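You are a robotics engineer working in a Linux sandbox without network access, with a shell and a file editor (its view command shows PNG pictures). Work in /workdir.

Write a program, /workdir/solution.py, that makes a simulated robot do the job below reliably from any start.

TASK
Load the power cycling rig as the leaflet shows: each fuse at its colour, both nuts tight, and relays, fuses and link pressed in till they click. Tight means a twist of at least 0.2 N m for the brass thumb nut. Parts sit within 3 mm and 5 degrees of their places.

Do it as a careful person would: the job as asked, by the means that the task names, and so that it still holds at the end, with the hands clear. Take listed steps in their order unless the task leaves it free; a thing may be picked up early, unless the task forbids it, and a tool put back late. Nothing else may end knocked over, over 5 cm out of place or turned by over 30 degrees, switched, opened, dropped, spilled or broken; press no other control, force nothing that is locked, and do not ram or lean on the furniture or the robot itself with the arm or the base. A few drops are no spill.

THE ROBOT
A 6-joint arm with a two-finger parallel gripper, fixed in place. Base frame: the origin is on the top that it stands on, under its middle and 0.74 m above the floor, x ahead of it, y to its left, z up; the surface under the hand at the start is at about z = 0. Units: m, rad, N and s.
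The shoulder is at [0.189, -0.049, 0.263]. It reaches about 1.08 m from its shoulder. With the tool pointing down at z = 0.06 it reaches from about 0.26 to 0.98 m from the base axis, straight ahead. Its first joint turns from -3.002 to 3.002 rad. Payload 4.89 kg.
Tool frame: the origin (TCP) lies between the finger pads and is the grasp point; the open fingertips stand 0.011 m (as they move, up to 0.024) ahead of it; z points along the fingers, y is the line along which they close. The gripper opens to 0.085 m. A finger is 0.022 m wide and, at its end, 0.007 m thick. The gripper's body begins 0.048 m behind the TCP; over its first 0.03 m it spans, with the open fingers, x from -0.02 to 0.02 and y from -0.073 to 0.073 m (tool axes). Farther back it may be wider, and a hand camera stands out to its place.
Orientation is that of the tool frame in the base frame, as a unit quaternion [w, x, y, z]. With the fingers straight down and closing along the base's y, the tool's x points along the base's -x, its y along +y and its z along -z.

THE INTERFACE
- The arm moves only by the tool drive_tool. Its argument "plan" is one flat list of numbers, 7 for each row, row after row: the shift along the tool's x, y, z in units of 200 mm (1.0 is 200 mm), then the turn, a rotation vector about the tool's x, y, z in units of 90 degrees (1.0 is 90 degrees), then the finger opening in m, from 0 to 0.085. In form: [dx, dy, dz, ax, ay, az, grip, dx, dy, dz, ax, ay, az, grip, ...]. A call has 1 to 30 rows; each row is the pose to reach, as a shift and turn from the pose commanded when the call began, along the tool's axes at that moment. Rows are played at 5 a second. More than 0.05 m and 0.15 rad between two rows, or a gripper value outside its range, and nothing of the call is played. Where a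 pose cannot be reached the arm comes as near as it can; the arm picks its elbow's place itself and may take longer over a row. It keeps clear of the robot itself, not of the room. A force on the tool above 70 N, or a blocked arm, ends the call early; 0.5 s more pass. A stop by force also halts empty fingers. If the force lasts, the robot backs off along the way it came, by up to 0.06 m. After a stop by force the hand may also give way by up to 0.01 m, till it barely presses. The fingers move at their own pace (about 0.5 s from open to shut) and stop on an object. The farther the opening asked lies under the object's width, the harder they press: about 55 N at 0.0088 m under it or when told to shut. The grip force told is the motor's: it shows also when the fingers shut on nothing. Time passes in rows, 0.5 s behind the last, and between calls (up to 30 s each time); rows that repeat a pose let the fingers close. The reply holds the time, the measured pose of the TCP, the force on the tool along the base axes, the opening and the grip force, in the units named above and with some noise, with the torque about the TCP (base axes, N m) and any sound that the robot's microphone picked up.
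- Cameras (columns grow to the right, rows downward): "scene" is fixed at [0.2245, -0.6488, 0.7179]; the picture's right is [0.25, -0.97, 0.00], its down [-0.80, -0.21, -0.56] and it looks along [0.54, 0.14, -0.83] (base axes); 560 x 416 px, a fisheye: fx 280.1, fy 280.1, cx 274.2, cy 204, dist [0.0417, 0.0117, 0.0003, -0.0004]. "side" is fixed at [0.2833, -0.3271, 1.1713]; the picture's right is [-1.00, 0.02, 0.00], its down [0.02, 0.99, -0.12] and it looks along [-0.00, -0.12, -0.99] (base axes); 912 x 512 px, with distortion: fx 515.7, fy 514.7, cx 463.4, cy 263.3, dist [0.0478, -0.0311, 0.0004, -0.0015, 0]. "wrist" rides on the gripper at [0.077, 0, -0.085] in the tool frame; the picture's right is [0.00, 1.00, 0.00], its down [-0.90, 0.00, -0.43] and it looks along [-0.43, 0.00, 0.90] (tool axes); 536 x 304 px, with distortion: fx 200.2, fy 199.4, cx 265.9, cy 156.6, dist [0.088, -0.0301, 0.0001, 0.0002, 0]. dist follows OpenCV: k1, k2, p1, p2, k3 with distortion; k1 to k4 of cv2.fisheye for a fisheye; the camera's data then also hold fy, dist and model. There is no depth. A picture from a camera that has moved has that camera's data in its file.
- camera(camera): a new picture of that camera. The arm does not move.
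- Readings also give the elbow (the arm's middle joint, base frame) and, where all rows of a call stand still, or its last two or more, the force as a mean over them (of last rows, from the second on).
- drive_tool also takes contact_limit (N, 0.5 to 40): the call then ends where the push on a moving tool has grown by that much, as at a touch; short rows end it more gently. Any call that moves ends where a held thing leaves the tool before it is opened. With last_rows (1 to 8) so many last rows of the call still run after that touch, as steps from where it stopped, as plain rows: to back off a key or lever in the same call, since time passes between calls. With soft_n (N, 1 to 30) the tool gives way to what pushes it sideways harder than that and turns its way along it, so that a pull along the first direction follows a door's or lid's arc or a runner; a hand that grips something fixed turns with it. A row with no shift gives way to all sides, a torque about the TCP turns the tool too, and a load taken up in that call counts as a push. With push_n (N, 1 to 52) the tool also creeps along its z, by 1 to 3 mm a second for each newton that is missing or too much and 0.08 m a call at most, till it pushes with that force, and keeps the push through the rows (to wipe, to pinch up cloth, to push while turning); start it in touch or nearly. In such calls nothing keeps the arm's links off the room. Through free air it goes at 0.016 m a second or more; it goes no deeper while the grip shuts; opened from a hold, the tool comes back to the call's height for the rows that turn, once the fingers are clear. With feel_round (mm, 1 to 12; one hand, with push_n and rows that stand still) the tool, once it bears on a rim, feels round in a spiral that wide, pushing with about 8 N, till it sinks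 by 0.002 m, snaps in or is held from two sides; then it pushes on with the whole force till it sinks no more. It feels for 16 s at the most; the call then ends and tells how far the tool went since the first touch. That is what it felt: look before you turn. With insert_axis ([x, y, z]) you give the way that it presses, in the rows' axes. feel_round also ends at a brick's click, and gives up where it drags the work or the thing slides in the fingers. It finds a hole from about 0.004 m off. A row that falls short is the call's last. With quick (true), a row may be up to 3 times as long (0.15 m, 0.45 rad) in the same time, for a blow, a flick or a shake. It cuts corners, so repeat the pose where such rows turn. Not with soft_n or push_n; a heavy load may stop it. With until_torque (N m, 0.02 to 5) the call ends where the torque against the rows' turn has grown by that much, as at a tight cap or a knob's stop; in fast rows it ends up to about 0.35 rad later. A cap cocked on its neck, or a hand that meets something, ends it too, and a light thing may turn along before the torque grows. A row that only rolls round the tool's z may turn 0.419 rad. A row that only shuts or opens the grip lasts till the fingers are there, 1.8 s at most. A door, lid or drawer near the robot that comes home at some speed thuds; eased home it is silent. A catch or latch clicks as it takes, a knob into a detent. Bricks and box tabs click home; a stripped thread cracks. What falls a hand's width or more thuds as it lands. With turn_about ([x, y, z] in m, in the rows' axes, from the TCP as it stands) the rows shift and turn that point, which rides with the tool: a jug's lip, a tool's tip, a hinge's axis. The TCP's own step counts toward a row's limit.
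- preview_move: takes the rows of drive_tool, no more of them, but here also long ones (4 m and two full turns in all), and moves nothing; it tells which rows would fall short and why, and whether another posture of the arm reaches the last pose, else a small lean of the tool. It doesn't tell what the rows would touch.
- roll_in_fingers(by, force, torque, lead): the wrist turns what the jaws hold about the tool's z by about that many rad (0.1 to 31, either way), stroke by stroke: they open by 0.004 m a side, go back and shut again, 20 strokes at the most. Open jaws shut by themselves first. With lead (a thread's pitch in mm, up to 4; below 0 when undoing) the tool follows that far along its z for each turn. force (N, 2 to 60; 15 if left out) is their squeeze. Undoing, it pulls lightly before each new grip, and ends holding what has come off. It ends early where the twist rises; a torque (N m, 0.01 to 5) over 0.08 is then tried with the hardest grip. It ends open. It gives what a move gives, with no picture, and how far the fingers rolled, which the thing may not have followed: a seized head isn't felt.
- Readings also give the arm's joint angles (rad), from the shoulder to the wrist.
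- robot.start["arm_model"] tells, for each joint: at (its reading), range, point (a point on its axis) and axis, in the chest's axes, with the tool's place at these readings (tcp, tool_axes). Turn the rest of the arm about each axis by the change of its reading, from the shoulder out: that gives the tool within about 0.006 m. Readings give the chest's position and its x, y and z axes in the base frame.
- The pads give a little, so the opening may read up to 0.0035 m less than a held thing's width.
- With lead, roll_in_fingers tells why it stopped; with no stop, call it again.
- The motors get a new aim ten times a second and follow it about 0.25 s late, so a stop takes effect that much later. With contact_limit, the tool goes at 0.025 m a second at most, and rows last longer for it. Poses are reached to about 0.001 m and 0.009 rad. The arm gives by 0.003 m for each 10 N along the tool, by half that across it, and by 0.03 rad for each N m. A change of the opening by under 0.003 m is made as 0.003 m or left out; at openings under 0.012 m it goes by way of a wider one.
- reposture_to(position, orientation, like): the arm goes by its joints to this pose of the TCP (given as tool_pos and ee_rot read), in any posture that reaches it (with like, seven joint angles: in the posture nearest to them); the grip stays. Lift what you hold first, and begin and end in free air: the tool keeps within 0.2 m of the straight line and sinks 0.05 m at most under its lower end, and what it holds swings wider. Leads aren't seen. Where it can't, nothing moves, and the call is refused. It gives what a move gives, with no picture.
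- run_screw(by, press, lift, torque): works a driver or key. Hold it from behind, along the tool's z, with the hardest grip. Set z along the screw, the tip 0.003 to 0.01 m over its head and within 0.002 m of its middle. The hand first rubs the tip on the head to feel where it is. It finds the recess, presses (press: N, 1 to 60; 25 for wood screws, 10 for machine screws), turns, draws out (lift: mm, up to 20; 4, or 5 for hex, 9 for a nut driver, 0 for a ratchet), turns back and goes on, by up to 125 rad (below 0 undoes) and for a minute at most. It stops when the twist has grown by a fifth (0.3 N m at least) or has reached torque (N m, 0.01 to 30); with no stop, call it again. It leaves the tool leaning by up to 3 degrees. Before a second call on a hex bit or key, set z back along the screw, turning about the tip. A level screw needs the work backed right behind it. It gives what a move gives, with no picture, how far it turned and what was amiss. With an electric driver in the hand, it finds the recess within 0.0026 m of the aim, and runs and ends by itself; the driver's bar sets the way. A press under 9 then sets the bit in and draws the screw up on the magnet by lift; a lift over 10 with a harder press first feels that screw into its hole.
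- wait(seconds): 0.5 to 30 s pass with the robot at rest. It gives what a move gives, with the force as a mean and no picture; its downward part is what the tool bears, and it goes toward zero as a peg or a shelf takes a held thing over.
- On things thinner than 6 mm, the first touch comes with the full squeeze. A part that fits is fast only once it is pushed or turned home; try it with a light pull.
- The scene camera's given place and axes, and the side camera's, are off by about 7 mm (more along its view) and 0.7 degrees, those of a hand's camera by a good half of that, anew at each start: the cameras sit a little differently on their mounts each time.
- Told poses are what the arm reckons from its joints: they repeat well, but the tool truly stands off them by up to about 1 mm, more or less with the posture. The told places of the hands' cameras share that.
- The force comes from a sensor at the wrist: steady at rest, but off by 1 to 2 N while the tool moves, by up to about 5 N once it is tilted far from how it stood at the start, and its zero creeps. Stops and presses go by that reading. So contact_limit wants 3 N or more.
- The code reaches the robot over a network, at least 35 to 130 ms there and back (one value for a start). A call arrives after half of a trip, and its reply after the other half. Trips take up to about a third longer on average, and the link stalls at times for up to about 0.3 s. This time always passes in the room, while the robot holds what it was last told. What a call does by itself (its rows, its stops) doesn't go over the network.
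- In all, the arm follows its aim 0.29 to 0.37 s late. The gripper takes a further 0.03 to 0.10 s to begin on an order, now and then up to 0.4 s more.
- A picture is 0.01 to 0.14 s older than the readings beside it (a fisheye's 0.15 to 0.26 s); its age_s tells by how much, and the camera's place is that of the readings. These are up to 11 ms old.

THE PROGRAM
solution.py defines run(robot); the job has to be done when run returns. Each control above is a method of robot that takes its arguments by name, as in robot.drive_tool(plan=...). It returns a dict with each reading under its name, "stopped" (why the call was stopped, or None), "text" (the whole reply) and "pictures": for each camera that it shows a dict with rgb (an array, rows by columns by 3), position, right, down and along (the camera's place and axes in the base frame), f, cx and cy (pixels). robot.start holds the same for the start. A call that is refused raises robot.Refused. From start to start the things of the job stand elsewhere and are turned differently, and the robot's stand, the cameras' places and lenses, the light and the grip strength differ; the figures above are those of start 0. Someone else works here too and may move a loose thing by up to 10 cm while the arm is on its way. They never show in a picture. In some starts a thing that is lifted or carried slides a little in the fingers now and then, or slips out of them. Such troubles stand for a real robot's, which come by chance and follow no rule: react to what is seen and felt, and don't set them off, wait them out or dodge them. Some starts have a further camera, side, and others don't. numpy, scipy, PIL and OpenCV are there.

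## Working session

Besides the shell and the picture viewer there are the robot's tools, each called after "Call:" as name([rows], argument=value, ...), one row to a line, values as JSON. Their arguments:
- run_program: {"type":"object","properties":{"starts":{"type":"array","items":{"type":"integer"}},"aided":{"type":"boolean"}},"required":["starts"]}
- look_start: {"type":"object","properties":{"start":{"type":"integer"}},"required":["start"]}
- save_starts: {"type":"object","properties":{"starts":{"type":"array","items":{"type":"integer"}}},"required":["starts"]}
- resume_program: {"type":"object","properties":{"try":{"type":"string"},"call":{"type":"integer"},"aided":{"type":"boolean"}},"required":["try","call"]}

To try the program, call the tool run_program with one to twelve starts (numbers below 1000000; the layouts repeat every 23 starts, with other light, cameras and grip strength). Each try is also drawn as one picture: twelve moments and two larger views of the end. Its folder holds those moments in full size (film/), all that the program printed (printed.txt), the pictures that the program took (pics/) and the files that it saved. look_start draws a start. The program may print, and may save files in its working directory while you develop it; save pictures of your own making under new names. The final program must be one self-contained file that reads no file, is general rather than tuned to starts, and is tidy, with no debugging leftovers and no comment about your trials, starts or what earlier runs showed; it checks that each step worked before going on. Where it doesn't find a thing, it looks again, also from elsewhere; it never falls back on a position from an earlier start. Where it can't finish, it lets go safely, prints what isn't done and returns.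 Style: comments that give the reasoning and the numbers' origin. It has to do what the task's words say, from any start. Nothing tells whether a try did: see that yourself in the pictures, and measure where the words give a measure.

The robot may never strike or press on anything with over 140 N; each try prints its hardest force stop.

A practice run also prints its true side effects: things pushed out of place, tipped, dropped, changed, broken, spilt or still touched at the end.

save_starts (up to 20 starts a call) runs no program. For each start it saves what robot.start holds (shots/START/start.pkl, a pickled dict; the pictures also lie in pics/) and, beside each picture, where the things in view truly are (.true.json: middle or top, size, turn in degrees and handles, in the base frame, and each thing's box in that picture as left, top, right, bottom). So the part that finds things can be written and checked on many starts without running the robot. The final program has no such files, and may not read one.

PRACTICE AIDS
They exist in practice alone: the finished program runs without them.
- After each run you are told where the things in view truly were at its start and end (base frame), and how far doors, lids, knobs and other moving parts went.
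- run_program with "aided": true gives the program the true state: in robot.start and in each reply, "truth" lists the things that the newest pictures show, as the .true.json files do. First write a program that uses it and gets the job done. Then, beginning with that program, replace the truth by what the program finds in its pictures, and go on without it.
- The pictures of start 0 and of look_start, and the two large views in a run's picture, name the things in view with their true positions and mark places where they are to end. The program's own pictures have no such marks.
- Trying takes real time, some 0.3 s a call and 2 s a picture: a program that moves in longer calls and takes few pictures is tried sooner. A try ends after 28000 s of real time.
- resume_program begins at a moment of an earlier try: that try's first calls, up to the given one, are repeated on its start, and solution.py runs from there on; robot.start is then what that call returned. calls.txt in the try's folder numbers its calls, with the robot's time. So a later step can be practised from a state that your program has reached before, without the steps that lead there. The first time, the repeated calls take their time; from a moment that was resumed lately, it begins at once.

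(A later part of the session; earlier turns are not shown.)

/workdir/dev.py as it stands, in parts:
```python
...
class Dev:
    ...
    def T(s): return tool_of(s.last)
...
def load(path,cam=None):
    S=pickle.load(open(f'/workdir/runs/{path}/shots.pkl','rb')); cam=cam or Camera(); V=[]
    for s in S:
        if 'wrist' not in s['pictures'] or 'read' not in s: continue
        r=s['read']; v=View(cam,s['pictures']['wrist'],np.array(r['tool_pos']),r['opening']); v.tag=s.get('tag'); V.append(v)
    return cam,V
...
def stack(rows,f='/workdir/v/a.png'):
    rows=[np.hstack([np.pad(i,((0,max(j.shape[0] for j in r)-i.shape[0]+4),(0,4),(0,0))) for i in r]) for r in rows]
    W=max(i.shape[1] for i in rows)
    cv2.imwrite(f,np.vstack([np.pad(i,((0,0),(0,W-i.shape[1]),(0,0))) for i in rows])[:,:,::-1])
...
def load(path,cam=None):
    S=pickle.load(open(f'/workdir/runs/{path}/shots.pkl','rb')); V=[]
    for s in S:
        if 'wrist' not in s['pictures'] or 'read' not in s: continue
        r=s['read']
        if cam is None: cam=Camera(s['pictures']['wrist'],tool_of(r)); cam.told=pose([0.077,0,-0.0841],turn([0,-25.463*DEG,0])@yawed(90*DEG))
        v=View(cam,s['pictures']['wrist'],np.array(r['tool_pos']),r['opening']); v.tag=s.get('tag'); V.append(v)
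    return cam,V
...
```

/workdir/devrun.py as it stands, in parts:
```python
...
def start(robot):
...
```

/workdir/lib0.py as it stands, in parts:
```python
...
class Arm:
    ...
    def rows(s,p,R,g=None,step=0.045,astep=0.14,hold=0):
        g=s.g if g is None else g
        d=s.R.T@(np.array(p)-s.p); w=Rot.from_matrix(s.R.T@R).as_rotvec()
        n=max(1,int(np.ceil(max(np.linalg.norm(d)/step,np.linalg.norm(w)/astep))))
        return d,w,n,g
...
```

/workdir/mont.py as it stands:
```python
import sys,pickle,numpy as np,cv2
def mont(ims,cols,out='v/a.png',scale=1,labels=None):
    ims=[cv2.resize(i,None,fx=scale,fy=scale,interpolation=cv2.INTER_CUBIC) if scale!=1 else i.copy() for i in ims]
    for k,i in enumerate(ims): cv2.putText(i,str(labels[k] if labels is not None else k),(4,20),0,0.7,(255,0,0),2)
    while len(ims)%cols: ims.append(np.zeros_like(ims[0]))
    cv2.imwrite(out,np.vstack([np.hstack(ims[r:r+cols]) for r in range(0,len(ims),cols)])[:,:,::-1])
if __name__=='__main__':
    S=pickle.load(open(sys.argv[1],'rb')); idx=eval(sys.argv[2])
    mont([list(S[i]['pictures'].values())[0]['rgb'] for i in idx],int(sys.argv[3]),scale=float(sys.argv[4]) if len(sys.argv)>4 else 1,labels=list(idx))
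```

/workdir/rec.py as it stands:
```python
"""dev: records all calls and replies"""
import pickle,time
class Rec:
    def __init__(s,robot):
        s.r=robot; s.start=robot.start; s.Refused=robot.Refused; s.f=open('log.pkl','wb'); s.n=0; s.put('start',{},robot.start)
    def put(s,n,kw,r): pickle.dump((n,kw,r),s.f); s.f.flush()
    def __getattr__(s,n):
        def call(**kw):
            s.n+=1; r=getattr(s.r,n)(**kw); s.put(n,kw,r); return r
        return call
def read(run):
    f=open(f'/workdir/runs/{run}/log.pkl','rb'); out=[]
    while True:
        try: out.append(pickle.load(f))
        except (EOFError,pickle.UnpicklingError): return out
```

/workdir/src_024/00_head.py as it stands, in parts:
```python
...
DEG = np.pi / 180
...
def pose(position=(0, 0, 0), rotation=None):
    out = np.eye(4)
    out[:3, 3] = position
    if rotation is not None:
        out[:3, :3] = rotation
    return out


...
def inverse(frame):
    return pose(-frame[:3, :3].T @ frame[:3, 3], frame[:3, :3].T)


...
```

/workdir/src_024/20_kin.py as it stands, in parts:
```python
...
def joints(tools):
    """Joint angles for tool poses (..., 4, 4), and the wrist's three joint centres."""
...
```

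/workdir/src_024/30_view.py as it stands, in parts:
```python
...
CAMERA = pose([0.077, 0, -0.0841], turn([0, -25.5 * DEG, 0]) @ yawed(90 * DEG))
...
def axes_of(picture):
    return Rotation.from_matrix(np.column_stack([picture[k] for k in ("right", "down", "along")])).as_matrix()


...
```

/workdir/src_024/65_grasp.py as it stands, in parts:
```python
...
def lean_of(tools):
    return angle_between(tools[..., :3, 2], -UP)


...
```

Call:
run_program(starts=[82,85,88,89,90,93,97,99,100,101,103,104])

```text
start 82: the program ran to its end; ended at 1529 s after 935 calls; force stops 0; side effects: none; picture: runs/024_start82/film.png
truly, at the start (base frame, m): test module middle [0.429, -0.57, 0.015], turned -81.0 degrees; heat sink middle [0.414, -0.763, 0.019], turned -37.0 degrees; test module middle [0.474, -0.677, 0.015], turned -157.0 degrees; heat sink middle [0.502, -0.768, 0.019], turned -162.0 degrees; test module middle [0.57, -0.767, 0.015], turned 124.0 degrees; heat sink middle [0.413, -0.705, 0.019], turned 24.0 degrees; test module middle [0.406, -0.647, 0.015], turned 59.0 degrees; heat sink middle [0.558, -0.628, 0.019], turned 159.0 degrees; clamp bar middle [0.513, -0.39, 0.021], turned 90.0 degrees; plug-in relay middle [0.457, -0.209, 0.016], turned 35.0 degrees; orange fuse middle [0.585, -0.067, 0.012], turned -154.0 degrees; plug-in relay middle [0.482, -0.129, 0.016], turned 94.0 degrees; yellow fuse middle [0.578, -0.19, 0.013], turned 117.0 degrees; plug-in relay middle [0.45, -0.084, 0.016], turned 72.0 degrees; red fuse middle [0.59, -0.016, 0.013], turned 90.0 degrees; plug-in relay middle [0.515, -0.06, 0.016], turned -22.0 degrees
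truly, at the end (base frame, m): test module middle [0.348, -0.362, 0.043], turned -90.0 degrees; heat sink middle [0.348, -0.418, 0.06], turned -90.0 degrees; test module middle [0.348, -0.418, 0.043], turned 90.0 degrees; heat sink middle [0.348, -0.305, 0.06], turned -90.0 degrees; test module middle [0.348, -0.305, 0.043], turned 90.0 degrees; heat sink middle [0.348, -0.474, 0.06], turned -90.0 degrees; test module middle [0.348, -0.473, 0.043], turned 90.0 degrees; heat sink middle [0.348, -0.362, 0.06], turned -90.0 degrees; clamp bar middle [0.348, -0.39, 0.076], turned 90.0 degrees; plug-in relay middle [0.4, -0.306, 0.05], turned -90.0 degrees; orange fuse middle [0.444, -0.474, 0.05], turned -89.0 degrees; plug-in relay middle [0.4, -0.362, 0.05], turned -91.0 degrees; yellow fuse middle [0.444, -0.417, 0.05], turned -90.0 degrees; plug-in relay middle [0.4, -0.473, 0.05], turned -90.0 degrees; red fuse middle [0.444, -0.362, 0.051], turned -90.0 degrees; plug-in relay middle [0.4, -0.418, 0.05], turned -89.0 degrees
Setback: channel 1's relay doesn't go in.
The rig is loaded.

start 85: the program ran to its end; ended at 1970 s after 1250 calls; force stops 0; side effects: none; picture: runs/024_start85/film.png
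truly, at the start (base frame, m): test module middle [0.376, -0.832, 0.011], turned -3.0 degrees; heat sink middle [0.279, -0.651, 0.019], turned -101.0 degrees; test module middle [0.422, -0.734, 0.015], turned -127.0 degrees; heat sink middle [0.45, -0.816, 0.016], turned -179.0 degrees; test module middle [0.286, -0.809, 0.015], turned -94.0 degrees; heat sink middle [0.341, -0.763, 0.019], turned -44.0 degrees; test module middle [0.41, -0.641, 0.015], turned -135.0 degrees; heat sink middle [0.268, -0.758, 0.019], turned 1.0 degrees; clamp bar middle [0.364, -0.44, 0.021], turned 90.0 degrees; plug-in relay middle [0.367, -0.243, 0.016], turned -138.0 degrees; orange fuse middle [0.388, -0.113, 0.021], turned 2.0 degrees; plug-in relay middle [0.314, -0.224, 0.016], turned -7.0 degrees; yellow fuse middle [0.439, -0.277, 0.013], turned -69.0 degrees; plug-in relay middle [0.303, -0.147, 0.016], turned 9.0 degrees; red fuse middle [0.448, -0.101, 0.01], turned -143.0 degrees; plug-in relay middle [0.318, -0.073, 0.016], turned -138.0 degrees
truly, at the end (base frame, m): test module middle [0.199, -0.355, 0.043], turned 90.0 degrees; heat sink middle [0.198, -0.468, 0.061], turned -90.0 degrees; test module middle [0.199, -0.467, 0.043], turned -91.0 degrees; heat sink middle [0.199, -0.355, 0.061], turned -90.0 degrees; test module middle [0.198, -0.523, 0.043], turned -90.0 degrees; heat sink middle [0.198, -0.523, 0.061], turned -90.0 degrees; test module middle [0.199, -0.411, 0.043], turned -90.0 degrees; heat sink middle [0.199, -0.412, 0.061], turned -90.0 degrees; clamp bar middle [0.199, -0.439, 0.076], turned 90.0 degrees; plug-in relay middle [0.251, -0.412, 0.05], turned -91.0 degrees; orange fuse middle [0.294, -0.524, 0.05], turned 90.0 degrees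; plug-in relay middle [0.25, -0.523, 0.05], turned -90.0 degrees; yellow fuse middle [0.295, -0.467, 0.05], turned -91.0 degrees; plug-in relay middle [0.251, -0.467, 0.05], turned -90.0 degrees; red fuse middle [0.295, -0.412, 0.05], turned -90.0 degrees; plug-in relay middle [0.251, -0.356, 0.05], turned -90.0 degrees
Setback: there is no part in the fingers.
Setback: channel 1's relay doesn't go in.
Setback: channel 2's relay doesn't go in.
Setback: there is no part in the fingers.
The rig is loaded.

start 88: the program ran to its end; ended at 1481 s after 945 calls; force stops 0; side effects: none; picture: runs/024_start88/film.png
truly, at the start (base frame, m): test module middle [0.299, -0.817, 0.015], turned 2.0 degrees; heat sink middle [0.381, -0.749, 0.019], turned -71.0 degrees; test module middle [0.438, -0.747, 0.015], turned -20.0 degrees; heat sink middle [0.32, -0.931, 0.016], turned 86.0 degrees; test module middle [0.495, -0.85, 0.014], turned 70.0 degrees; heat sink middle [0.358, -0.857, 0.019], turned 104.0 degrees; test module middle [0.462, -0.926, 0.013], turned -93.0 degrees; heat sink middle [0.3, -0.734, 0.019], turned 166.0 degrees; clamp bar middle [0.414, -0.54, 0.021], turned 90.0 degrees; plug-in relay middle [0.395, -0.362, 0.026], turned 90.0 degrees; orange fuse middle [0.452, -0.248, 0.026], turned 90.0 degrees; plug-in relay middle [0.342, -0.343, 0.016], turned 174.0 degrees; yellow fuse middle [0.428, -0.362, 0.013], turned -79.0 degrees; plug-in relay middle [0.31, -0.271, 0.016], turned -72.0 degrees; red fuse middle [0.492, -0.224, 0.012], turned 63.0 degrees; plug-in relay middle [0.395, -0.191, 0.026], turned 90.0 degrees
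truly, at the end (base frame, m): test module middle [0.249, -0.568, 0.043], turned 90.0 degrees; heat sink middle [0.248, -0.624, 0.061], turned -90.0 degrees; test module middle [0.249, -0.624, 0.043], turned -90.0 degrees; heat sink middle [0.249, -0.456, 0.061], turned 90.0 degrees; test module middle [0.249, -0.456, 0.043], turned -89.0 degrees; heat sink middle [0.249, -0.512, 0.061], turned 90.0 degrees; test module middle [0.249, -0.512, 0.043], turned -90.0 degrees; heat sink middle [0.249, -0.568, 0.061], turned -90.0 degrees; clamp bar middle [0.248, -0.54, 0.077], turned 90.0 degrees; plug-in relay middle [0.301, -0.624, 0.05], turned 90.0 degrees; orange fuse middle [0.345, -0.624, 0.05], turned -90.0 degrees; plug-in relay middle [0.301, -0.512, 0.05], turned -90.0 degrees; yellow fuse middle [0.345, -0.568, 0.05], turned -90.0 degrees; plug-in relay middle [0.301, -0.456, 0.05], turned -90.0 degrees; red fuse middle [0.345, -0.512, 0.05], turned -90.0 degrees; plug-in relay middle [0.301, -0.568, 0.05], turned -90.0 degrees
The rig is loaded.

start 89: the program ran to its end; ended at 1481 s after 949 calls; force stops 0; side effects: none; picture: runs/024_start89/film.png
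truly, at the start (base frame, m): test module middle [0.4, -0.919, 0.015], turned -88.0 degrees; heat sink middle [0.257, -0.805, 0.019], turned -12.0 degrees; test module middle [0.425, -0.783, 0.015], turned 91.0 degrees; heat sink middle [0.291, -0.907, 0.019], turned -179.0 degrees; test module middle [0.433, -0.603, 0.015], turned 142.0 degrees; heat sink middle [0.358, -0.726, 0.019], turned 38.0 degrees; test module middle [0.234, -0.858, 0.015], turned -146.0 degrees; heat sink middle [0.239, -0.751, 0.019], turned -175.0 degrees; clamp bar middle [0.364, -0.54, 0.021], turned 90.0 degrees; plug-in relay middle [0.284, -0.36, 0.016], turned -1.0 degrees; orange fuse middle [0.448, -0.258, 0.01], turned -12.0 degrees; plug-in relay middle [0.371, -0.3, 0.016], turned -5.0 degrees; yellow fuse middle [0.373, -0.35, 0.013], turned -79.0 degrees; plug-in relay middle [0.278, -0.285, 0.016], turned 162.0 degrees; red fuse middle [0.385, -0.143, 0.008], turned 67.0 degrees; plug-in relay middle [0.303, -0.198, 0.016], turned 172.0 degrees
truly, at the end (base frame, m): test module middle [0.2, -0.455, 0.043], turned 89.0 degrees; heat sink middle [0.199, -0.566, 0.061], turned 89.0 degrees; test module middle [0.199, -0.567, 0.043], turned 89.0 degrees; heat sink middle [0.2, -0.455, 0.061], turned 89.0 degrees; test module middle [0.199, -0.623, 0.043], turned 89.0 degrees; heat sink middle [0.2, -0.511, 0.061], turned -91.0 degrees; test module middle [0.2, -0.511, 0.043], turned -90.0 degrees; heat sink middle [0.198, -0.622, 0.061], turned -91.0 degrees; clamp bar middle [0.199, -0.538, 0.077], turned 89.0 degrees; plug-in relay middle [0.251, -0.567, 0.05], turned -91.0 degrees; orange fuse middle [0.294, -0.624, 0.05], turned -90.0 degrees; plug-in relay middle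 [0.252, -0.455, 0.05], turned -90.0 degrees; yellow fuse middle [0.295, -0.568, 0.05], turned -91.0 degrees; plug-in relay middle [0.25, -0.623, 0.05], turned -90.0 degrees; red fuse middle [0.296, -0.511, 0.05], turned -92.0 degrees; plug-in relay middle [0.252, -0.511, 0.05], turned -91.0 degrees
Setback: the module isn't where it was.
The rig is loaded.

start 90: the program ran to its end; ended at 1423 s after 840 calls; force stops 0; side effects: none; picture: runs/024_start90/film.png
truly, at the start (base frame, m): test module middle [0.486, -0.676, 0.015], turned -94.0 degrees; heat sink middle [0.29, -0.844, 0.019], turned 104.0 degrees; test module middle [0.288, -0.714, 0.015], turned -2.0 degrees; heat sink middle [0.395, -0.734, 0.019], turned 131.0 degrees; test module middle [0.452, -0.832, 0.015], turned 180.0 degrees; heat sink middle [0.378, -0.856, 0.019], turned 64.0 degrees; test module middle [0.476, -0.927, 0.013], turned 146.0 degrees; heat sink middle [0.305, -0.783, 0.019], turned -8.0 degrees; clamp bar middle [0.414, -0.54, 0.021], turned 90.0 degrees; plug-in relay middle [0.395, -0.362, 0.026], turned 90.0 degrees; orange fuse middle [0.475, -0.238, 0.013], turned 9.0 degrees; plug-in relay middle [0.432, -0.317, 0.016], turned -10.0 degrees; yellow fuse middle [0.452, -0.362, 0.026], turned 90.0 degrees; plug-in relay middle [0.336, -0.232, 0.016], turned -154.0 degrees; red fuse middle [0.452, -0.191, 0.026], turned 90.0 degrees; plug-in relay middle [0.343, -0.165, 0.016], turned 61.0 degrees
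truly, at the end (base frame, m): test module middle [0.249, -0.624, 0.043], turned -90.0 degrees; heat sink middle [0.249, -0.455, 0.061], turned 90.0 degrees; test module middle [0.249, -0.568, 0.043], turned -90.0 degrees; heat sink middle [0.249, -0.512, 0.061], turned 90.0 degrees; test module middle [0.249, -0.512, 0.043], turned -91.0 degrees; heat sink middle [0.249, -0.567, 0.061], turned -90.0 degrees; test module middle [0.249, -0.456, 0.043], turned 89.0 degrees; heat sink middle [0.249, -0.624, 0.061], turned 90.0 degrees; clamp bar middle [0.248, -0.539, 0.076], turned 90.0 degrees; plug-in relay middle [0.3, -0.623, 0.05], turned 90.0 degrees; orange fuse middle [0.344, -0.623, 0.05], turned -90.0 degrees; plug-in relay middle [0.301, -0.511, 0.05], turned -90.0 degrees; yellow fuse middle [0.345, -0.568, 0.05], turned -90.0 degrees; plug-in relay middle [0.301, -0.456, 0.05], turned -91.0 degrees; red fuse middle [0.345, -0.511, 0.05], turned 90.0 degrees; plug-in relay middle [0.301, -0.567, 0.05], turned -91.0 degrees
The rig is loaded.

start 93: the program ran to its end; ended at 1600 s after 1045 calls; force stops 0; side effects: none; picture: runs/024_start93/film.png
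truly, at the start (base frame, m): test module middle [0.505, -0.794, 0.015], turned -105.0 degrees; heat sink middle [0.538, -0.562, 0.019], turned 1.0 degrees; test module middle [0.377, -0.85, 0.015], turned -107.0 degrees; heat sink middle [0.523, -0.706, 0.019], turned -141.0 degrees; test module middle [0.358, -0.929, 0.013], turned -69.0 degrees; heat sink middle [0.456, -0.899, 0.019], turned -73.0 degrees; test module middle [0.339, -0.718, 0.015], turned -53.0 degrees; heat sink middle [0.537, -0.871, 0.019], turned -175.0 degrees; clamp bar middle [0.463, -0.54, 0.021], turned 90.0 degrees; plug-in relay middle [0.375, -0.361, 0.016], turned 179.0 degrees; orange fuse middle [0.524, -0.211, 0.012], turned 128.0 degrees; plug-in relay middle [0.446, -0.334, 0.016], turned -104.0 degrees; yellow fuse middle [0.549, -0.373, 0.01], turned 63.0 degrees; plug-in relay middle [0.472, -0.248, 0.016], turned 167.0 degrees; red fuse middle [0.502, -0.149, 0.01], turned 157.0 degrees; plug-in relay middle [0.407, -0.188, 0.016], turned 157.0 degrees
truly, at the end (base frame, m): test module middle [0.298, -0.512, 0.043], turned -90.0 degrees; heat sink middle [0.298, -0.568, 0.061], turned -90.0 degrees; test module middle [0.298, -0.568, 0.043], turned 90.0 degrees; heat sink middle [0.298, -0.624, 0.061], turned -90.0 degrees; test module middle [0.298, -0.456, 0.043], turned -90.0 degrees; heat sink middle [0.298, -0.512, 0.061], turned 90.0 degrees; test module middle [0.298, -0.624, 0.043], turned 90.0 degrees; heat sink middle [0.299, -0.455, 0.06], turned 90.0 degrees; clamp bar middle [0.299, -0.539, 0.077], turned -90.0 degrees; plug-in relay middle [0.35, -0.623, 0.05], turned -90.0 degrees; orange fuse middle [0.394, -0.623, 0.05], turned -90.0 degrees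; plug-in relay middle [0.35, -0.511, 0.05], turned -90.0 degrees; yellow fuse middle [0.394, -0.567, 0.05], turned -91.0 degrees; plug-in relay middle [0.351, -0.455, 0.05], turned -90.0 degrees; red fuse middle [0.394, -0.511, 0.05], turned -90.0 degrees; plug-in relay middle [0.35, -0.568, 0.05], turned -91.0 degrees
Setback: there is no part in the fingers.
Setback: there is no part in the fingers.
The rig is loaded.

start 97: the program ran to its end; ended at 1739 s after 1080 calls; force stops 1, the hardest at 85 N; side effects: none; picture: runs/024_start97/film.png
truly, at the start (base frame, m): test module middle [0.344, -0.879, 0.015], turned -66.0 degrees; heat sink middle [0.367, -0.792, 0.019], turned -114.0 degrees; test module middle [0.376, -0.725, 0.015], turned -88.0 degrees; heat sink middle [0.432, -0.775, 0.019], turned 180.0 degrees; test module middle [0.478, -0.861, 0.015], turned -126.0 degrees; heat sink middle [0.509, -0.741, 0.019], turned 63.0 degrees; test module middle [0.549, -0.918, 0.013], turned 167.0 degrees; heat sink middle [0.426, -0.926, 0.018], turned -97.0 degrees; clamp bar middle [0.464, -0.54, 0.021], turned 90.0 degrees; plug-in relay middle [0.407, -0.372, 0.016], turned -118.0 degrees; orange fuse middle [0.531, -0.222, 0.012], turned 73.0 degrees; plug-in relay middle [0.395, -0.275, 0.016], turned -121.0 degrees; yellow fuse middle [0.525, -0.355, 0.012], turned -2.0 degrees; plug-in relay middle [0.445, -0.248, 0.026], turned 90.0 degrees; red fuse middle [0.527, -0.157, 0.012], turned 134.0 degrees; plug-in relay middle [0.381, -0.147, 0.012], turned 118.0 degrees
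truly, at the end (base frame, m): test module middle [0.299, -0.568, 0.043], turned -90.0 degrees; heat sink middle [0.298, -0.624, 0.061], turned -90.0 degrees; test module middle [0.299, -0.624, 0.043], turned -90.0 degrees; heat sink middle [0.299, -0.568, 0.061], turned -90.0 degrees; test module middle [0.298, -0.512, 0.043], turned -90.0 degrees; heat sink middle [0.299, -0.512, 0.06], turned -90.0 degrees; test module middle [0.299, -0.456, 0.042], turned 90.0 degrees; heat sink middle [0.298, -0.456, 0.06], turned 90.0 degrees; clamp bar middle [0.298, -0.539, 0.076], turned -90.0 degrees; plug-in relay middle [0.351, -0.512, 0.05], turned -90.0 degrees; orange fuse middle [0.395, -0.624, 0.05], turned -90.0 degrees; plug-in relay middle [0.351, -0.568, 0.05], turned -90.0 degrees; yellow fuse middle [0.395, -0.568, 0.05], turned -90.0 degrees; plug-in relay middle [0.351, -0.624, 0.05], turned -90.0 degrees; red fuse middle [0.395, -0.512, 0.05], turned -91.0 degrees; plug-in relay middle [0.351, -0.456, 0.05], turned -89.0 degrees
Setback: the hand met something.
Setback: the hand can't take the relay.
The rig is loaded.

start 99: the program ran to its end; ended at 1687 s after 1109 calls; force stops 0; side effects: none; picture: runs/024_start99/film.png
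truly, at the start (base frame, m): test module middle [0.238, -0.731, 0.015], turned -143.0 degrees; heat sink middle [0.403, -0.732, 0.019], turned 53.0 degrees; test module middle [0.241, -0.632, 0.015], turned -15.0 degrees; heat sink middle [0.414, -0.539, 0.019], turned 36.0 degrees; test module middle [0.278, -0.562, 0.015], turned -8.0 degrees; heat sink middle [0.307, -0.659, 0.019], turned 91.0 degrees; test module middle [0.334, -0.784, 0.011], turned -6.0 degrees; heat sink middle [0.373, -0.603, 0.019], turned -165.0 degrees; clamp bar middle [0.364, -0.39, 0.021], turned 90.0 degrees; plug-in relay middle [0.282, -0.193, 0.016], turned 159.0 degrees; orange fuse middle [0.452, -0.078, 0.009], turned 32.0 degrees; plug-in relay middle [0.345, -0.155, 0.026], turned 90.0 degrees; yellow fuse middle [0.423, -0.201, 0.013], turned -176.0 degrees; plug-in relay middle [0.373, -0.109, 0.016], turned -80.0 degrees; red fuse middle [0.402, -0.041, 0.026], turned 90.0 degrees; plug-in relay middle [0.267, -0.019, 0.016], turned -4.0 degrees
truly, at the end (base frame, m): test module middle [0.199, -0.362, 0.043], turned 90.0 degrees; heat sink middle [0.198, -0.306, 0.061], turned -90.0 degrees; test module middle [0.199, -0.418, 0.043], turned 91.0 degrees; heat sink middle [0.199, -0.362, 0.06], turned -90.0 degrees; test module middle [0.198, -0.474, 0.043], turned 90.0 degrees; heat sink middle [0.199, -0.474, 0.06], turned 89.0 degrees; test module middle [0.199, -0.306, 0.043], turned 90.0 degrees; heat sink middle [0.199, -0.418, 0.06], turned 89.0 degrees; clamp bar middle [0.199, -0.39, 0.076], turned 90.0 degrees; plug-in relay middle [0.251, -0.306, 0.05], turned -90.0 degrees; orange fuse middle [0.295, -0.473, 0.05], turned -90.0 degrees; plug-in relay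 middle [0.251, -0.473, 0.05], turned 89.0 degrees; yellow fuse middle [0.295, -0.418, 0.05], turned -89.0 degrees; plug-in relay middle [0.251, -0.362, 0.05], turned -90.0 degrees; red fuse middle [0.295, -0.362, 0.05], turned 90.0 degrees; plug-in relay middle [0.251, -0.418, 0.05], turned -90.0 degrees
Setback: there is no part in the fingers.
Setback: the link doesn't go in.
The rig is loaded.

start 100: the program ran to its end; ended at 1550 s after 961 calls; force stops 0; side effects: none; picture: runs/024_start100/film.png
truly, at the start (base frame, m): test module middle [0.453, -0.576, 0.012], turned 6.0 degrees; heat sink middle [0.329, -0.729, 0.019], turned 84.0 degrees; test module middle [0.256, -0.691, 0.015], turned -144.0 degrees; heat sink middle [0.396, -0.654, 0.019], turned 143.0 degrees; test module middle [0.418, -0.753, 0.015], turned -37.0 degrees; heat sink middle [0.237, -0.624, 0.019], turned 156.0 degrees; test module middle [0.429, -0.819, 0.015], turned -15.0 degrees; heat sink middle [0.318, -0.816, 0.019], turned 138.0 degrees; clamp bar middle [0.364, -0.44, 0.021], turned 90.0 degrees; plug-in relay middle [0.345, -0.262, 0.026], turned 90.0 degrees; orange fuse middle [0.402, -0.148, 0.026], turned 90.0 degrees; plug-in relay middle [0.299, -0.236, 0.016], turned 150.0 degrees; yellow fuse middle [0.432, -0.263, 0.013], turned -160.0 degrees; plug-in relay middle [0.287, -0.118, 0.016], turned -32.0 degrees; red fuse middle [0.435, -0.036, 0.005], turned -3.0 degrees; plug-in relay middle [0.318, -0.088, 0.016], turned -55.0 degrees
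truly, at the end (base frame, m): test module middle [0.199, -0.523, 0.043], turned 90.0 degrees; heat sink middle [0.2, -0.411, 0.061], turned 90.0 degrees; test module middle [0.2, -0.355, 0.043], turned -91.0 degrees; heat sink middle [0.199, -0.523, 0.061], turned -90.0 degrees; test module middle [0.199, -0.411, 0.043], turned 89.0 degrees; heat sink middle [0.199, -0.467, 0.061], turned -91.0 degrees; test module middle [0.199, -0.467, 0.043], turned 89.0 degrees; heat sink middle [0.2, -0.355, 0.06], turned -90.0 degrees; clamp bar middle [0.199, -0.439, 0.077], turned 90.0 degrees; plug-in relay middle [0.251, -0.523, 0.05], turned -90.0 degrees; orange fuse middle [0.295, -0.524, 0.05], turned -90.0 degrees; plug-in relay middle [0.251, -0.467, 0.05], turned -91.0 degrees; yellow fuse middle [0.295, -0.467, 0.05], turned -90.0 degrees; plug-in relay middle [0.252, -0.412, 0.05], turned -91.0 degrees; red fuse middle [0.296, -0.412, 0.05], turned -91.0 degrees; plug-in relay middle [0.252, -0.355, 0.05], turned -89.0 degrees
Setback: the link doesn't go in.
The rig is loaded.

start 101: the program ran to its end; ended at 1412 s after 820 calls; force stops 0; side effects: none; picture: runs/024_start101/film.png
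truly, at the start (base frame, m): test module middle [0.317, -0.669, 0.015], turned -163.0 degrees; heat sink middle [0.361, -0.761, 0.019], turned 67.0 degrees; test module middle [0.384, -0.66, 0.015], turned -137.0 degrees; heat sink middle [0.385, -0.828, 0.017], turned 138.0 degrees; test module middle [0.42, -0.731, 0.015], turned -114.0 degrees; heat sink middle [0.453, -0.625, 0.019], turned -122.0 degrees; test module middle [0.475, -0.7, 0.015], turned 59.0 degrees; heat sink middle [0.285, -0.747, 0.019], turned 52.0 degrees; clamp bar middle [0.414, -0.44, 0.021], turned 90.0 degrees; plug-in relay middle [0.329, -0.244, 0.016], turned 166.0 degrees; orange fuse middle [0.452, -0.148, 0.026], turned 90.0 degrees; plug-in relay middle [0.372, -0.199, 0.016], turned -7.0 degrees; yellow fuse middle [0.461, -0.34, 0.013], turned 123.0 degrees; plug-in relay middle [0.344, -0.158, 0.016], turned 33.0 degrees; red fuse middle [0.452, -0.091, 0.026], turned 90.0 degrees; plug-in relay middle [0.337, -0.081, 0.016], turned -24.0 degrees
truly, at the end (base frame, m): test module middle [0.249, -0.468, 0.043], turned -90.0 degrees; heat sink middle [0.249, -0.524, 0.061], turned -90.0 degrees; test module middle [0.249, -0.412, 0.042], turned -90.0 degrees; heat sink middle [0.249, -0.356, 0.06], turned -90.0 degrees; test module middle [0.249, -0.356, 0.042], turned -90.0 degrees; heat sink middle [0.249, -0.468, 0.06], turned 90.0 degrees; test module middle [0.248, -0.524, 0.043], turned 90.0 degrees; heat sink middle [0.249, -0.412, 0.06], turned 90.0 degrees; clamp bar middle [0.249, -0.439, 0.076], turned 90.0 degrees; plug-in relay middle [0.301, -0.524, 0.05], turned -90.0 degrees; orange fuse middle [0.345, -0.524, 0.05], turned 90.0 degrees; plug-in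 relay middle [0.301, -0.412, 0.05], turned -91.0 degrees; yellow fuse middle [0.345, -0.468, 0.05], turned -90.0 degrees; plug-in relay middle [0.301, -0.356, 0.05], turned -90.0 degrees; red fuse middle [0.345, -0.412, 0.05], turned -90.0 degrees; plug-in relay middle [0.301, -0.468, 0.05], turned -90.0 degrees
The rig is loaded.

start 103: the program ran to its end; ended at 1878 s after 1214 calls; force stops 0; side effects: none; picture: runs/024_start103/film.png
truly, at the start (base frame, m): test module middle [0.429, -0.731, 0.015], turned 127.0 degrees; heat sink middle [0.256, -0.693, 0.019], turned 4.0 degrees; test module middle [0.377, -0.716, 0.015], turned 100.0 degrees; heat sink middle [0.264, -0.763, 0.019], turned 55.0 degrees; test module middle [0.402, -0.782, 0.015], turned -180.0 degrees; heat sink middle [0.332, -0.782, 0.019], turned -180.0 degrees; test module middle [0.237, -0.858, 0.015], turned 119.0 degrees; heat sink middle [0.297, -0.829, 0.019], turned 85.0 degrees; clamp bar middle [0.364, -0.49, 0.021], turned 90.0 degrees; plug-in relay middle [0.309, -0.309, 0.016], turned 25.0 degrees; orange fuse middle [0.447, -0.203, 0.008], turned 90.0 degrees; plug-in relay middle [0.375, -0.253, 0.016], turned 1.0 degrees; yellow fuse middle [0.409, -0.352, 0.013], turned 106.0 degrees; plug-in relay middle [0.29, -0.207, 0.016], turned -8.0 degrees; red fuse middle [0.404, -0.099, 0.009], turned 55.0 degrees; plug-in relay middle [0.348, -0.11, 0.016], turned 93.0 degrees
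truly, at the end (base frame, m): test module middle [0.2, -0.518, 0.043], turned 90.0 degrees; heat sink middle [0.2, -0.406, 0.061], turned 90.0 degrees; test module middle [0.2, -0.461, 0.043], turned 90.0 degrees; heat sink middle [0.199, -0.518, 0.06], turned -90.0 degrees; test module middle [0.199, -0.573, 0.043], turned -90.0 degrees; heat sink middle [0.199, -0.461, 0.06], turned -91.0 degrees; test module middle [0.2, -0.406, 0.043], turned 89.0 degrees; heat sink middle [0.199, -0.574, 0.06], turned 90.0 degrees; clamp bar middle [0.199, -0.489, 0.076], turned 90.0 degrees; plug-in relay middle [0.252, -0.406, 0.05], turned -90.0 degrees; orange fuse middle [0.295, -0.574, 0.05], turned -89.0 degrees; plug-in relay middle [0.251, -0.461, 0.05], turned -91.0 degrees; yellow fuse middle [0.295, -0.518, 0.05], turned -90.0 degrees; plug-in relay middle [0.251, -0.574, 0.05], turned -91.0 degrees; red fuse middle [0.295, -0.462, 0.05], turned -91.0 degrees; plug-in relay middle [0.251, -0.517, 0.05], turned -91.0 degrees
Setback: the fingers met something beside the relay.
Setback: the fingers met something beside the relay.
Setback: the fingers met something beside the relay.
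Setback: the fingers met something beside the relay.
Setback: the fingers met something beside the relay.
The rig is loaded.

start 104: the program ran to its end; ended at 1498 s after 1023 calls; force stops 0; side effects: none; picture: runs/024_start104/film.png
truly, at the start (base frame, m): test module middle [0.453, -0.668, 0.012], turned -33.0 degrees; heat sink middle [0.315, -0.668, 0.019], turned 69.0 degrees; test module middle [0.425, -0.751, 0.015], turned -8.0 degrees; heat sink middle [0.255, -0.759, 0.019], turned -180.0 degrees; test module middle [0.363, -0.777, 0.015], turned -14.0 degrees; heat sink middle [0.266, -0.711, 0.019], turned 82.0 degrees; test module middle [0.264, -0.878, 0.013], turned -109.0 degrees; heat sink middle [0.448, -0.834, 0.017], turned 132.0 degrees; clamp bar middle [0.364, -0.49, 0.021], turned 90.0 degrees; plug-in relay middle [0.262, -0.311, 0.016], turned 15.0 degrees; orange fuse middle [0.402, -0.198, 0.026], turned 90.0 degrees; plug-in relay middle [0.345, -0.255, 0.026], turned 90.0 degrees; yellow fuse middle [0.406, -0.368, 0.013], turned -135.0 degrees; plug-in relay middle [0.314, -0.196, 0.016], turned 90.0 degrees; red fuse middle [0.428, -0.118, 0.013], turned -120.0 degrees; plug-in relay middle [0.266, -0.155, 0.016], turned 109.0 degrees
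truly, at the end (base frame, m): test module middle [0.199, -0.462, 0.043], turned 90.0 degrees; heat sink middle [0.199, -0.573, 0.061], turned -90.0 degrees; test module middle [0.198, -0.573, 0.043], turned 90.0 degrees; heat sink middle [0.199, -0.461, 0.061], turned -91.0 degrees; test module middle [0.199, -0.517, 0.043], turned 90.0 degrees; heat sink middle [0.199, -0.518, 0.061], turned 89.0 degrees; test module middle [0.2, -0.406, 0.043], turned 90.0 degrees; heat sink middle [0.2, -0.406, 0.06], turned -90.0 degrees; clamp bar middle [0.199, -0.489, 0.077], turned 90.0 degrees; plug-in relay middle [0.252, -0.405, 0.05], turned -90.0 degrees; orange fuse middle [0.295, -0.573, 0.05], turned -90.0 degrees; plug-in relay middle [0.251, -0.573, 0.05], turned -90.0 degrees; yellow fuse middle [0.295, -0.518, 0.05], turned -90.0 degrees; plug-in relay middle [0.251, -0.517, 0.05], turned -91.0 degrees; red fuse middle [0.296, -0.461, 0.05], turned -90.0 degrees; plug-in relay middle [0.252, -0.462, 0.05], turned -91.0 degrees
Setback: there is no part in the fingers.
Setback: the link doesn't go in.
The rig is loaded.
```

```bash
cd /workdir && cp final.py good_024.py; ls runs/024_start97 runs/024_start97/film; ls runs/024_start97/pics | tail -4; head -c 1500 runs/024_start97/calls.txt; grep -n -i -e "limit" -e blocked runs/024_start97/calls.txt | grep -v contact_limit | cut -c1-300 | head
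```

```text
runs/024_start97:
calls.txt
film
film.png
pics
printed.txt
solution.py

runs/024_start97/film:
00_0s.png
01_37s.png
02_125s.png
03_178s.png
04_250s.png
05_348s.png
06_542s.png
07_767s.png
08_992s.png
09_1214s.png
10_1497s.png
11_1739s.png
989_wrist.json
989_wrist.png
996_wrist.json
996_wrist.png
1 1.3 s drive_tool
2 1.5 s preview_move
3 3.6 s drive_tool
4 3.7 s camera
5 5.6 s preview_move
6 7.5 s drive_tool
7 7.6 s camera
8 7.8 s preview_move
9 9.9 s drive_tool
10 10.0 s camera
11 10.2 s preview_move
12 12.9 s drive_tool
13 13.0 s camera
14 13.3 s preview_move
15 16.0 s drive_tool
16 16.1 s camera
17 17.9 s preview_move
18 20.5 s drive_tool
19 22.2 s drive_tool
20 22.3 s camera
21 22.6 s preview_move
22 24.1 s drive_tool
23 24.2 s camera
24 24.4 s preview_move
25 25.9 s drive_tool
26 26.0 s camera
27 26.2 s preview_move
28 27.7 s drive_tool
29 27.8 s camera
30 27.9 s preview_move
31 29.6 s drive_tool
32 29.7 s camera
33 29.9 s preview_move
34 31.4 s drive_tool
35 31.5 s camera
36 31.7 s preview_move
37 33.0 s drive_tool
38 33.1 s camera
39 33.3 s preview_move
40 34.6 s drive_tool
41 34.9 s camera
42 35.1 s preview_move
43 36.6 s drive_tool
44 36.7 s camera
45 36.9 s preview_move
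46 38.4 s drive_tool
47 38.5 s camera
48 38.7 s preview_move
49 40.2 s drive_tool
50 40.3 s camera
51 70.4 s preview_move
52 73.0 s drive_tool
53 73.0 s camera
54 73.3 s preview_move
55 75.5 s drive_tool
56 75.6 s camera
57 75.8 s preview_move
58 78.2 s drive_tool
59 78.3 s camera
60 90.7 s preview_move
61 93.2 s drive_tool
62 93.4 s preview_move
63 93.5 s camera
64 95.0 s drive_tool
65 96.8 s drive_tool
66 98.3 s drive_tool
67 99.8 s drive_tool
68 100.0 s preview_move
69 102.5 s drive_tool
70 102.6 s camera
71 104.0 s drive_tool
72 106.2 s drive_tool
73 107.5 s drive_tool
74 109.0 s drive_to
```

View /workdir/runs/024_start97/film.png

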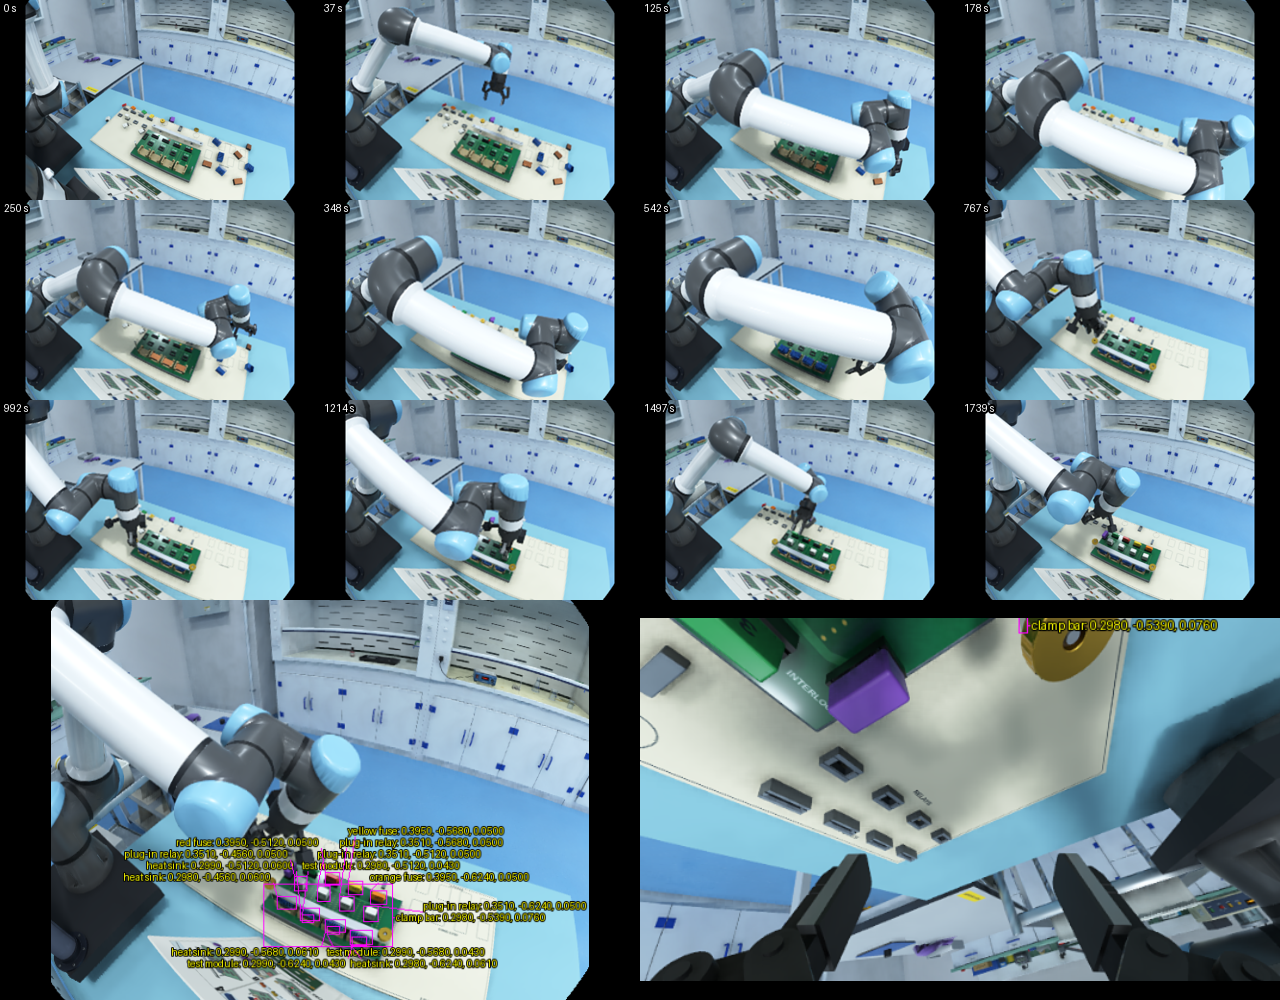

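```bash
cd /workdir && cat runs/024_start97/pics/989_wrist.json; echo; cat > t62.py <<'E'
"""surveys in a run without notes: from the call pattern"""
import sys,json,os,numpy as np
from PIL import Image
def calls(run): return [(int(l.split()[0]),float(l.split()[1]),l.split()[3]) for l in open(f'/workdir/runs/{run}/calls.txt')]
def surveys(run):
    C=calls(run); s=''.join(c[2][0] if c[2]!='camera' else 'C' for c in C); import re
    return [(C[m.start()][0],C[m.end()-1][0]) for m in re.finditer(r'(p+d+C){13,}',s)],s
if __name__=='__main__':
    for r in sys.argv[1:]:
        sv,s=surveys(r); print(r,sv)
        for a,b in sv[1:]: print('   ',a,s[max(a-45,0):a])
E
python3 t62.py 024_start97 024_start103 024_start82 024_start85 024_start99 024_start100 024_start104; ls runs/024_start97/pics | wc -l
```

```text
{"position": [0.6119, -0.0533, 0.0745], "right": [0.68, -0.7039, 0.2049], "down": [-0.349, -0.065, 0.9349], "along": [-0.6448, -0.7072, -0.2899], "f": 200.2, "cx": 265.9, "cy": 156.6, "fy": 199.4, "dist": [0.088, -0.0301, 0.0001, 0.0002, 0], "model": "radial", "age_s": 0.048}
024_start97 [(2, 59), (380, 460), (744, 817)]
    380 dddpdCpdCpdCpdpCddddpdCddddddddpdCpdCpdCppddp
    744 pCddddpddddpdCpdCpddCpdpCddddpdCddddddddddddp
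024_start103 [(2, 59), (523, 596), (605, 660), (669, 733), (742, 797), (806, 870)]
    523 dCpdCpdpCddddpdCdddddddddddpdCpdCpdCpddpCdddp
    605 pdCpdCpdCpdCpdCpdCpdCpdCpdCpdCpdCpdCpddpCdddp
    669 pdCpdCpdCpdCpdCpdCpdCpdCpdCpdCpdCpdCpddpCdddp
    742 dCpdCpddCpdCpdCpdCpdCpdCpdCpdCpdCpdCpddpCdddp
    806 pdCpdCpdCpdCpdCpdCpdCpdCpdCpdCpdCpdCpddpCdddp
024_start82 [(2, 63), (518, 582)]
    518 CpdpCddddpddCdddddddddddCdddddddddddddpdddddp
024_start85 [(2, 59), (495, 559), (618, 673), (765, 838), (851, 906)]
    495 ddrddpdCddrddpdCpdCpdCpdCpdCpdCpddpCddddpdddp
    618 ddddddddddCdddddddddddCdddddddddddddddpdddddp
    765 dddpdCpdCpdCpddpCddddpddCdddddddddddddpdddddp
    851 dCpdCpdCpdCpdCpdCpdCpdCpdCpdCpdCpdpCddddpdddp
024_start99 [(2, 59), (356, 419), (1023, 1078)]
    356 ddddpdCddddddddpdCpdCpddCpdCpdCpdCpdpCddddddp
    1023 ddddddddddddCddddddddddddCdddddddddddddpddddp
024_start100 [(2, 59), (858, 922)]
    858 pdCpdCpddCpdpCddddpdCpdCpddddddddddddddpddddp
024_start104 [(2, 59), (555, 628), (928, 983)]
    555 dpCddddpddCddddddddddddpdCpdCpdCpdpCddddpdddp
    928 dCpdCpddCpdpCddddpdCpdCpdddddddddddddddpddddp
430
```

```bash
cd /workdir && sed -n 360,386p runs/024_start97/calls.txt | tr '\n' ';'; echo; cat > t63.py <<'E'
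from dev import *
import json
from PIL import Image
run,a,b=sys.argv[1],int(sys.argv[2]),int(sys.argv[3]); rows=[[]]
for c in range(a,b+1):
    f=f'runs/{run}/pics/{c:03d}_wrist'
    if os.path.exists(f+'.png'):
        j=json.load(open(f+'.json')); T=pose(j['position'],axes_of(j))@inverse(CAMERA); im=np.array(Image.open(f+'.png').convert('RGB')); cv2.putText(im,str(c),(5,20),0,0.7,(255,0,0),2)
        print(c,T[:3,3].round(3),'lean',round(lean_of(T)/DEG),'joints',joints(T)[0].round(2))
        if len(rows[-1])==3: rows.append([])
        rows[-1].append(im)
for f in sys.argv[4:]: rows.append([np.array(Image.open(f'runs/{run}/film/{f}').convert('RGB'))])
stack(rows)
E
python3 t63.py 024_start97 362 380 06_542s.png
```

```text
360 514.4 s drive_tool;361 515.7 s drive_tool;362 517.0 s drive_tool;363 518.4 s drive_tool;364 519.5 s drive_tool;365 520.6 s drive_tool;366 522.1 s drive_tool;367 522.4 s preview_move;368 524.5 s drive_tool;369 524.6 s camera;370 524.9 s preview_move;371 526.6 s drive_tool;372 526.7 s camera;373 527.0 s preview_move;374 528.8 s drive_tool;375 528.9 s camera;376 541.7 s preview_move;377 542.4 s preview_move;378 545.4 s drive_tool;379 547.2 s drive_tool;380 547.5 s preview_move;381 547.7 s preview_move;382 547.8 s preview_move;383 548.2 s preview_move;384 548.4 s preview_move;385 548.5 s preview_move;386 548.9 s preview_move;
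362 [ 0.52  -0.861  0.137] lean 29 joints [-1.19  1.19  0.69  2.38  1.68 -0.37]
366 [ 0.429 -0.923  0.076] lean 36 joints [-1.26  1.35  0.58  2.51  1.85 -2.84]
379 [ 0.385 -0.807  0.086] lean 21 joints [-1.28  1.03  1.06  2.38  1.8   0.45]
```

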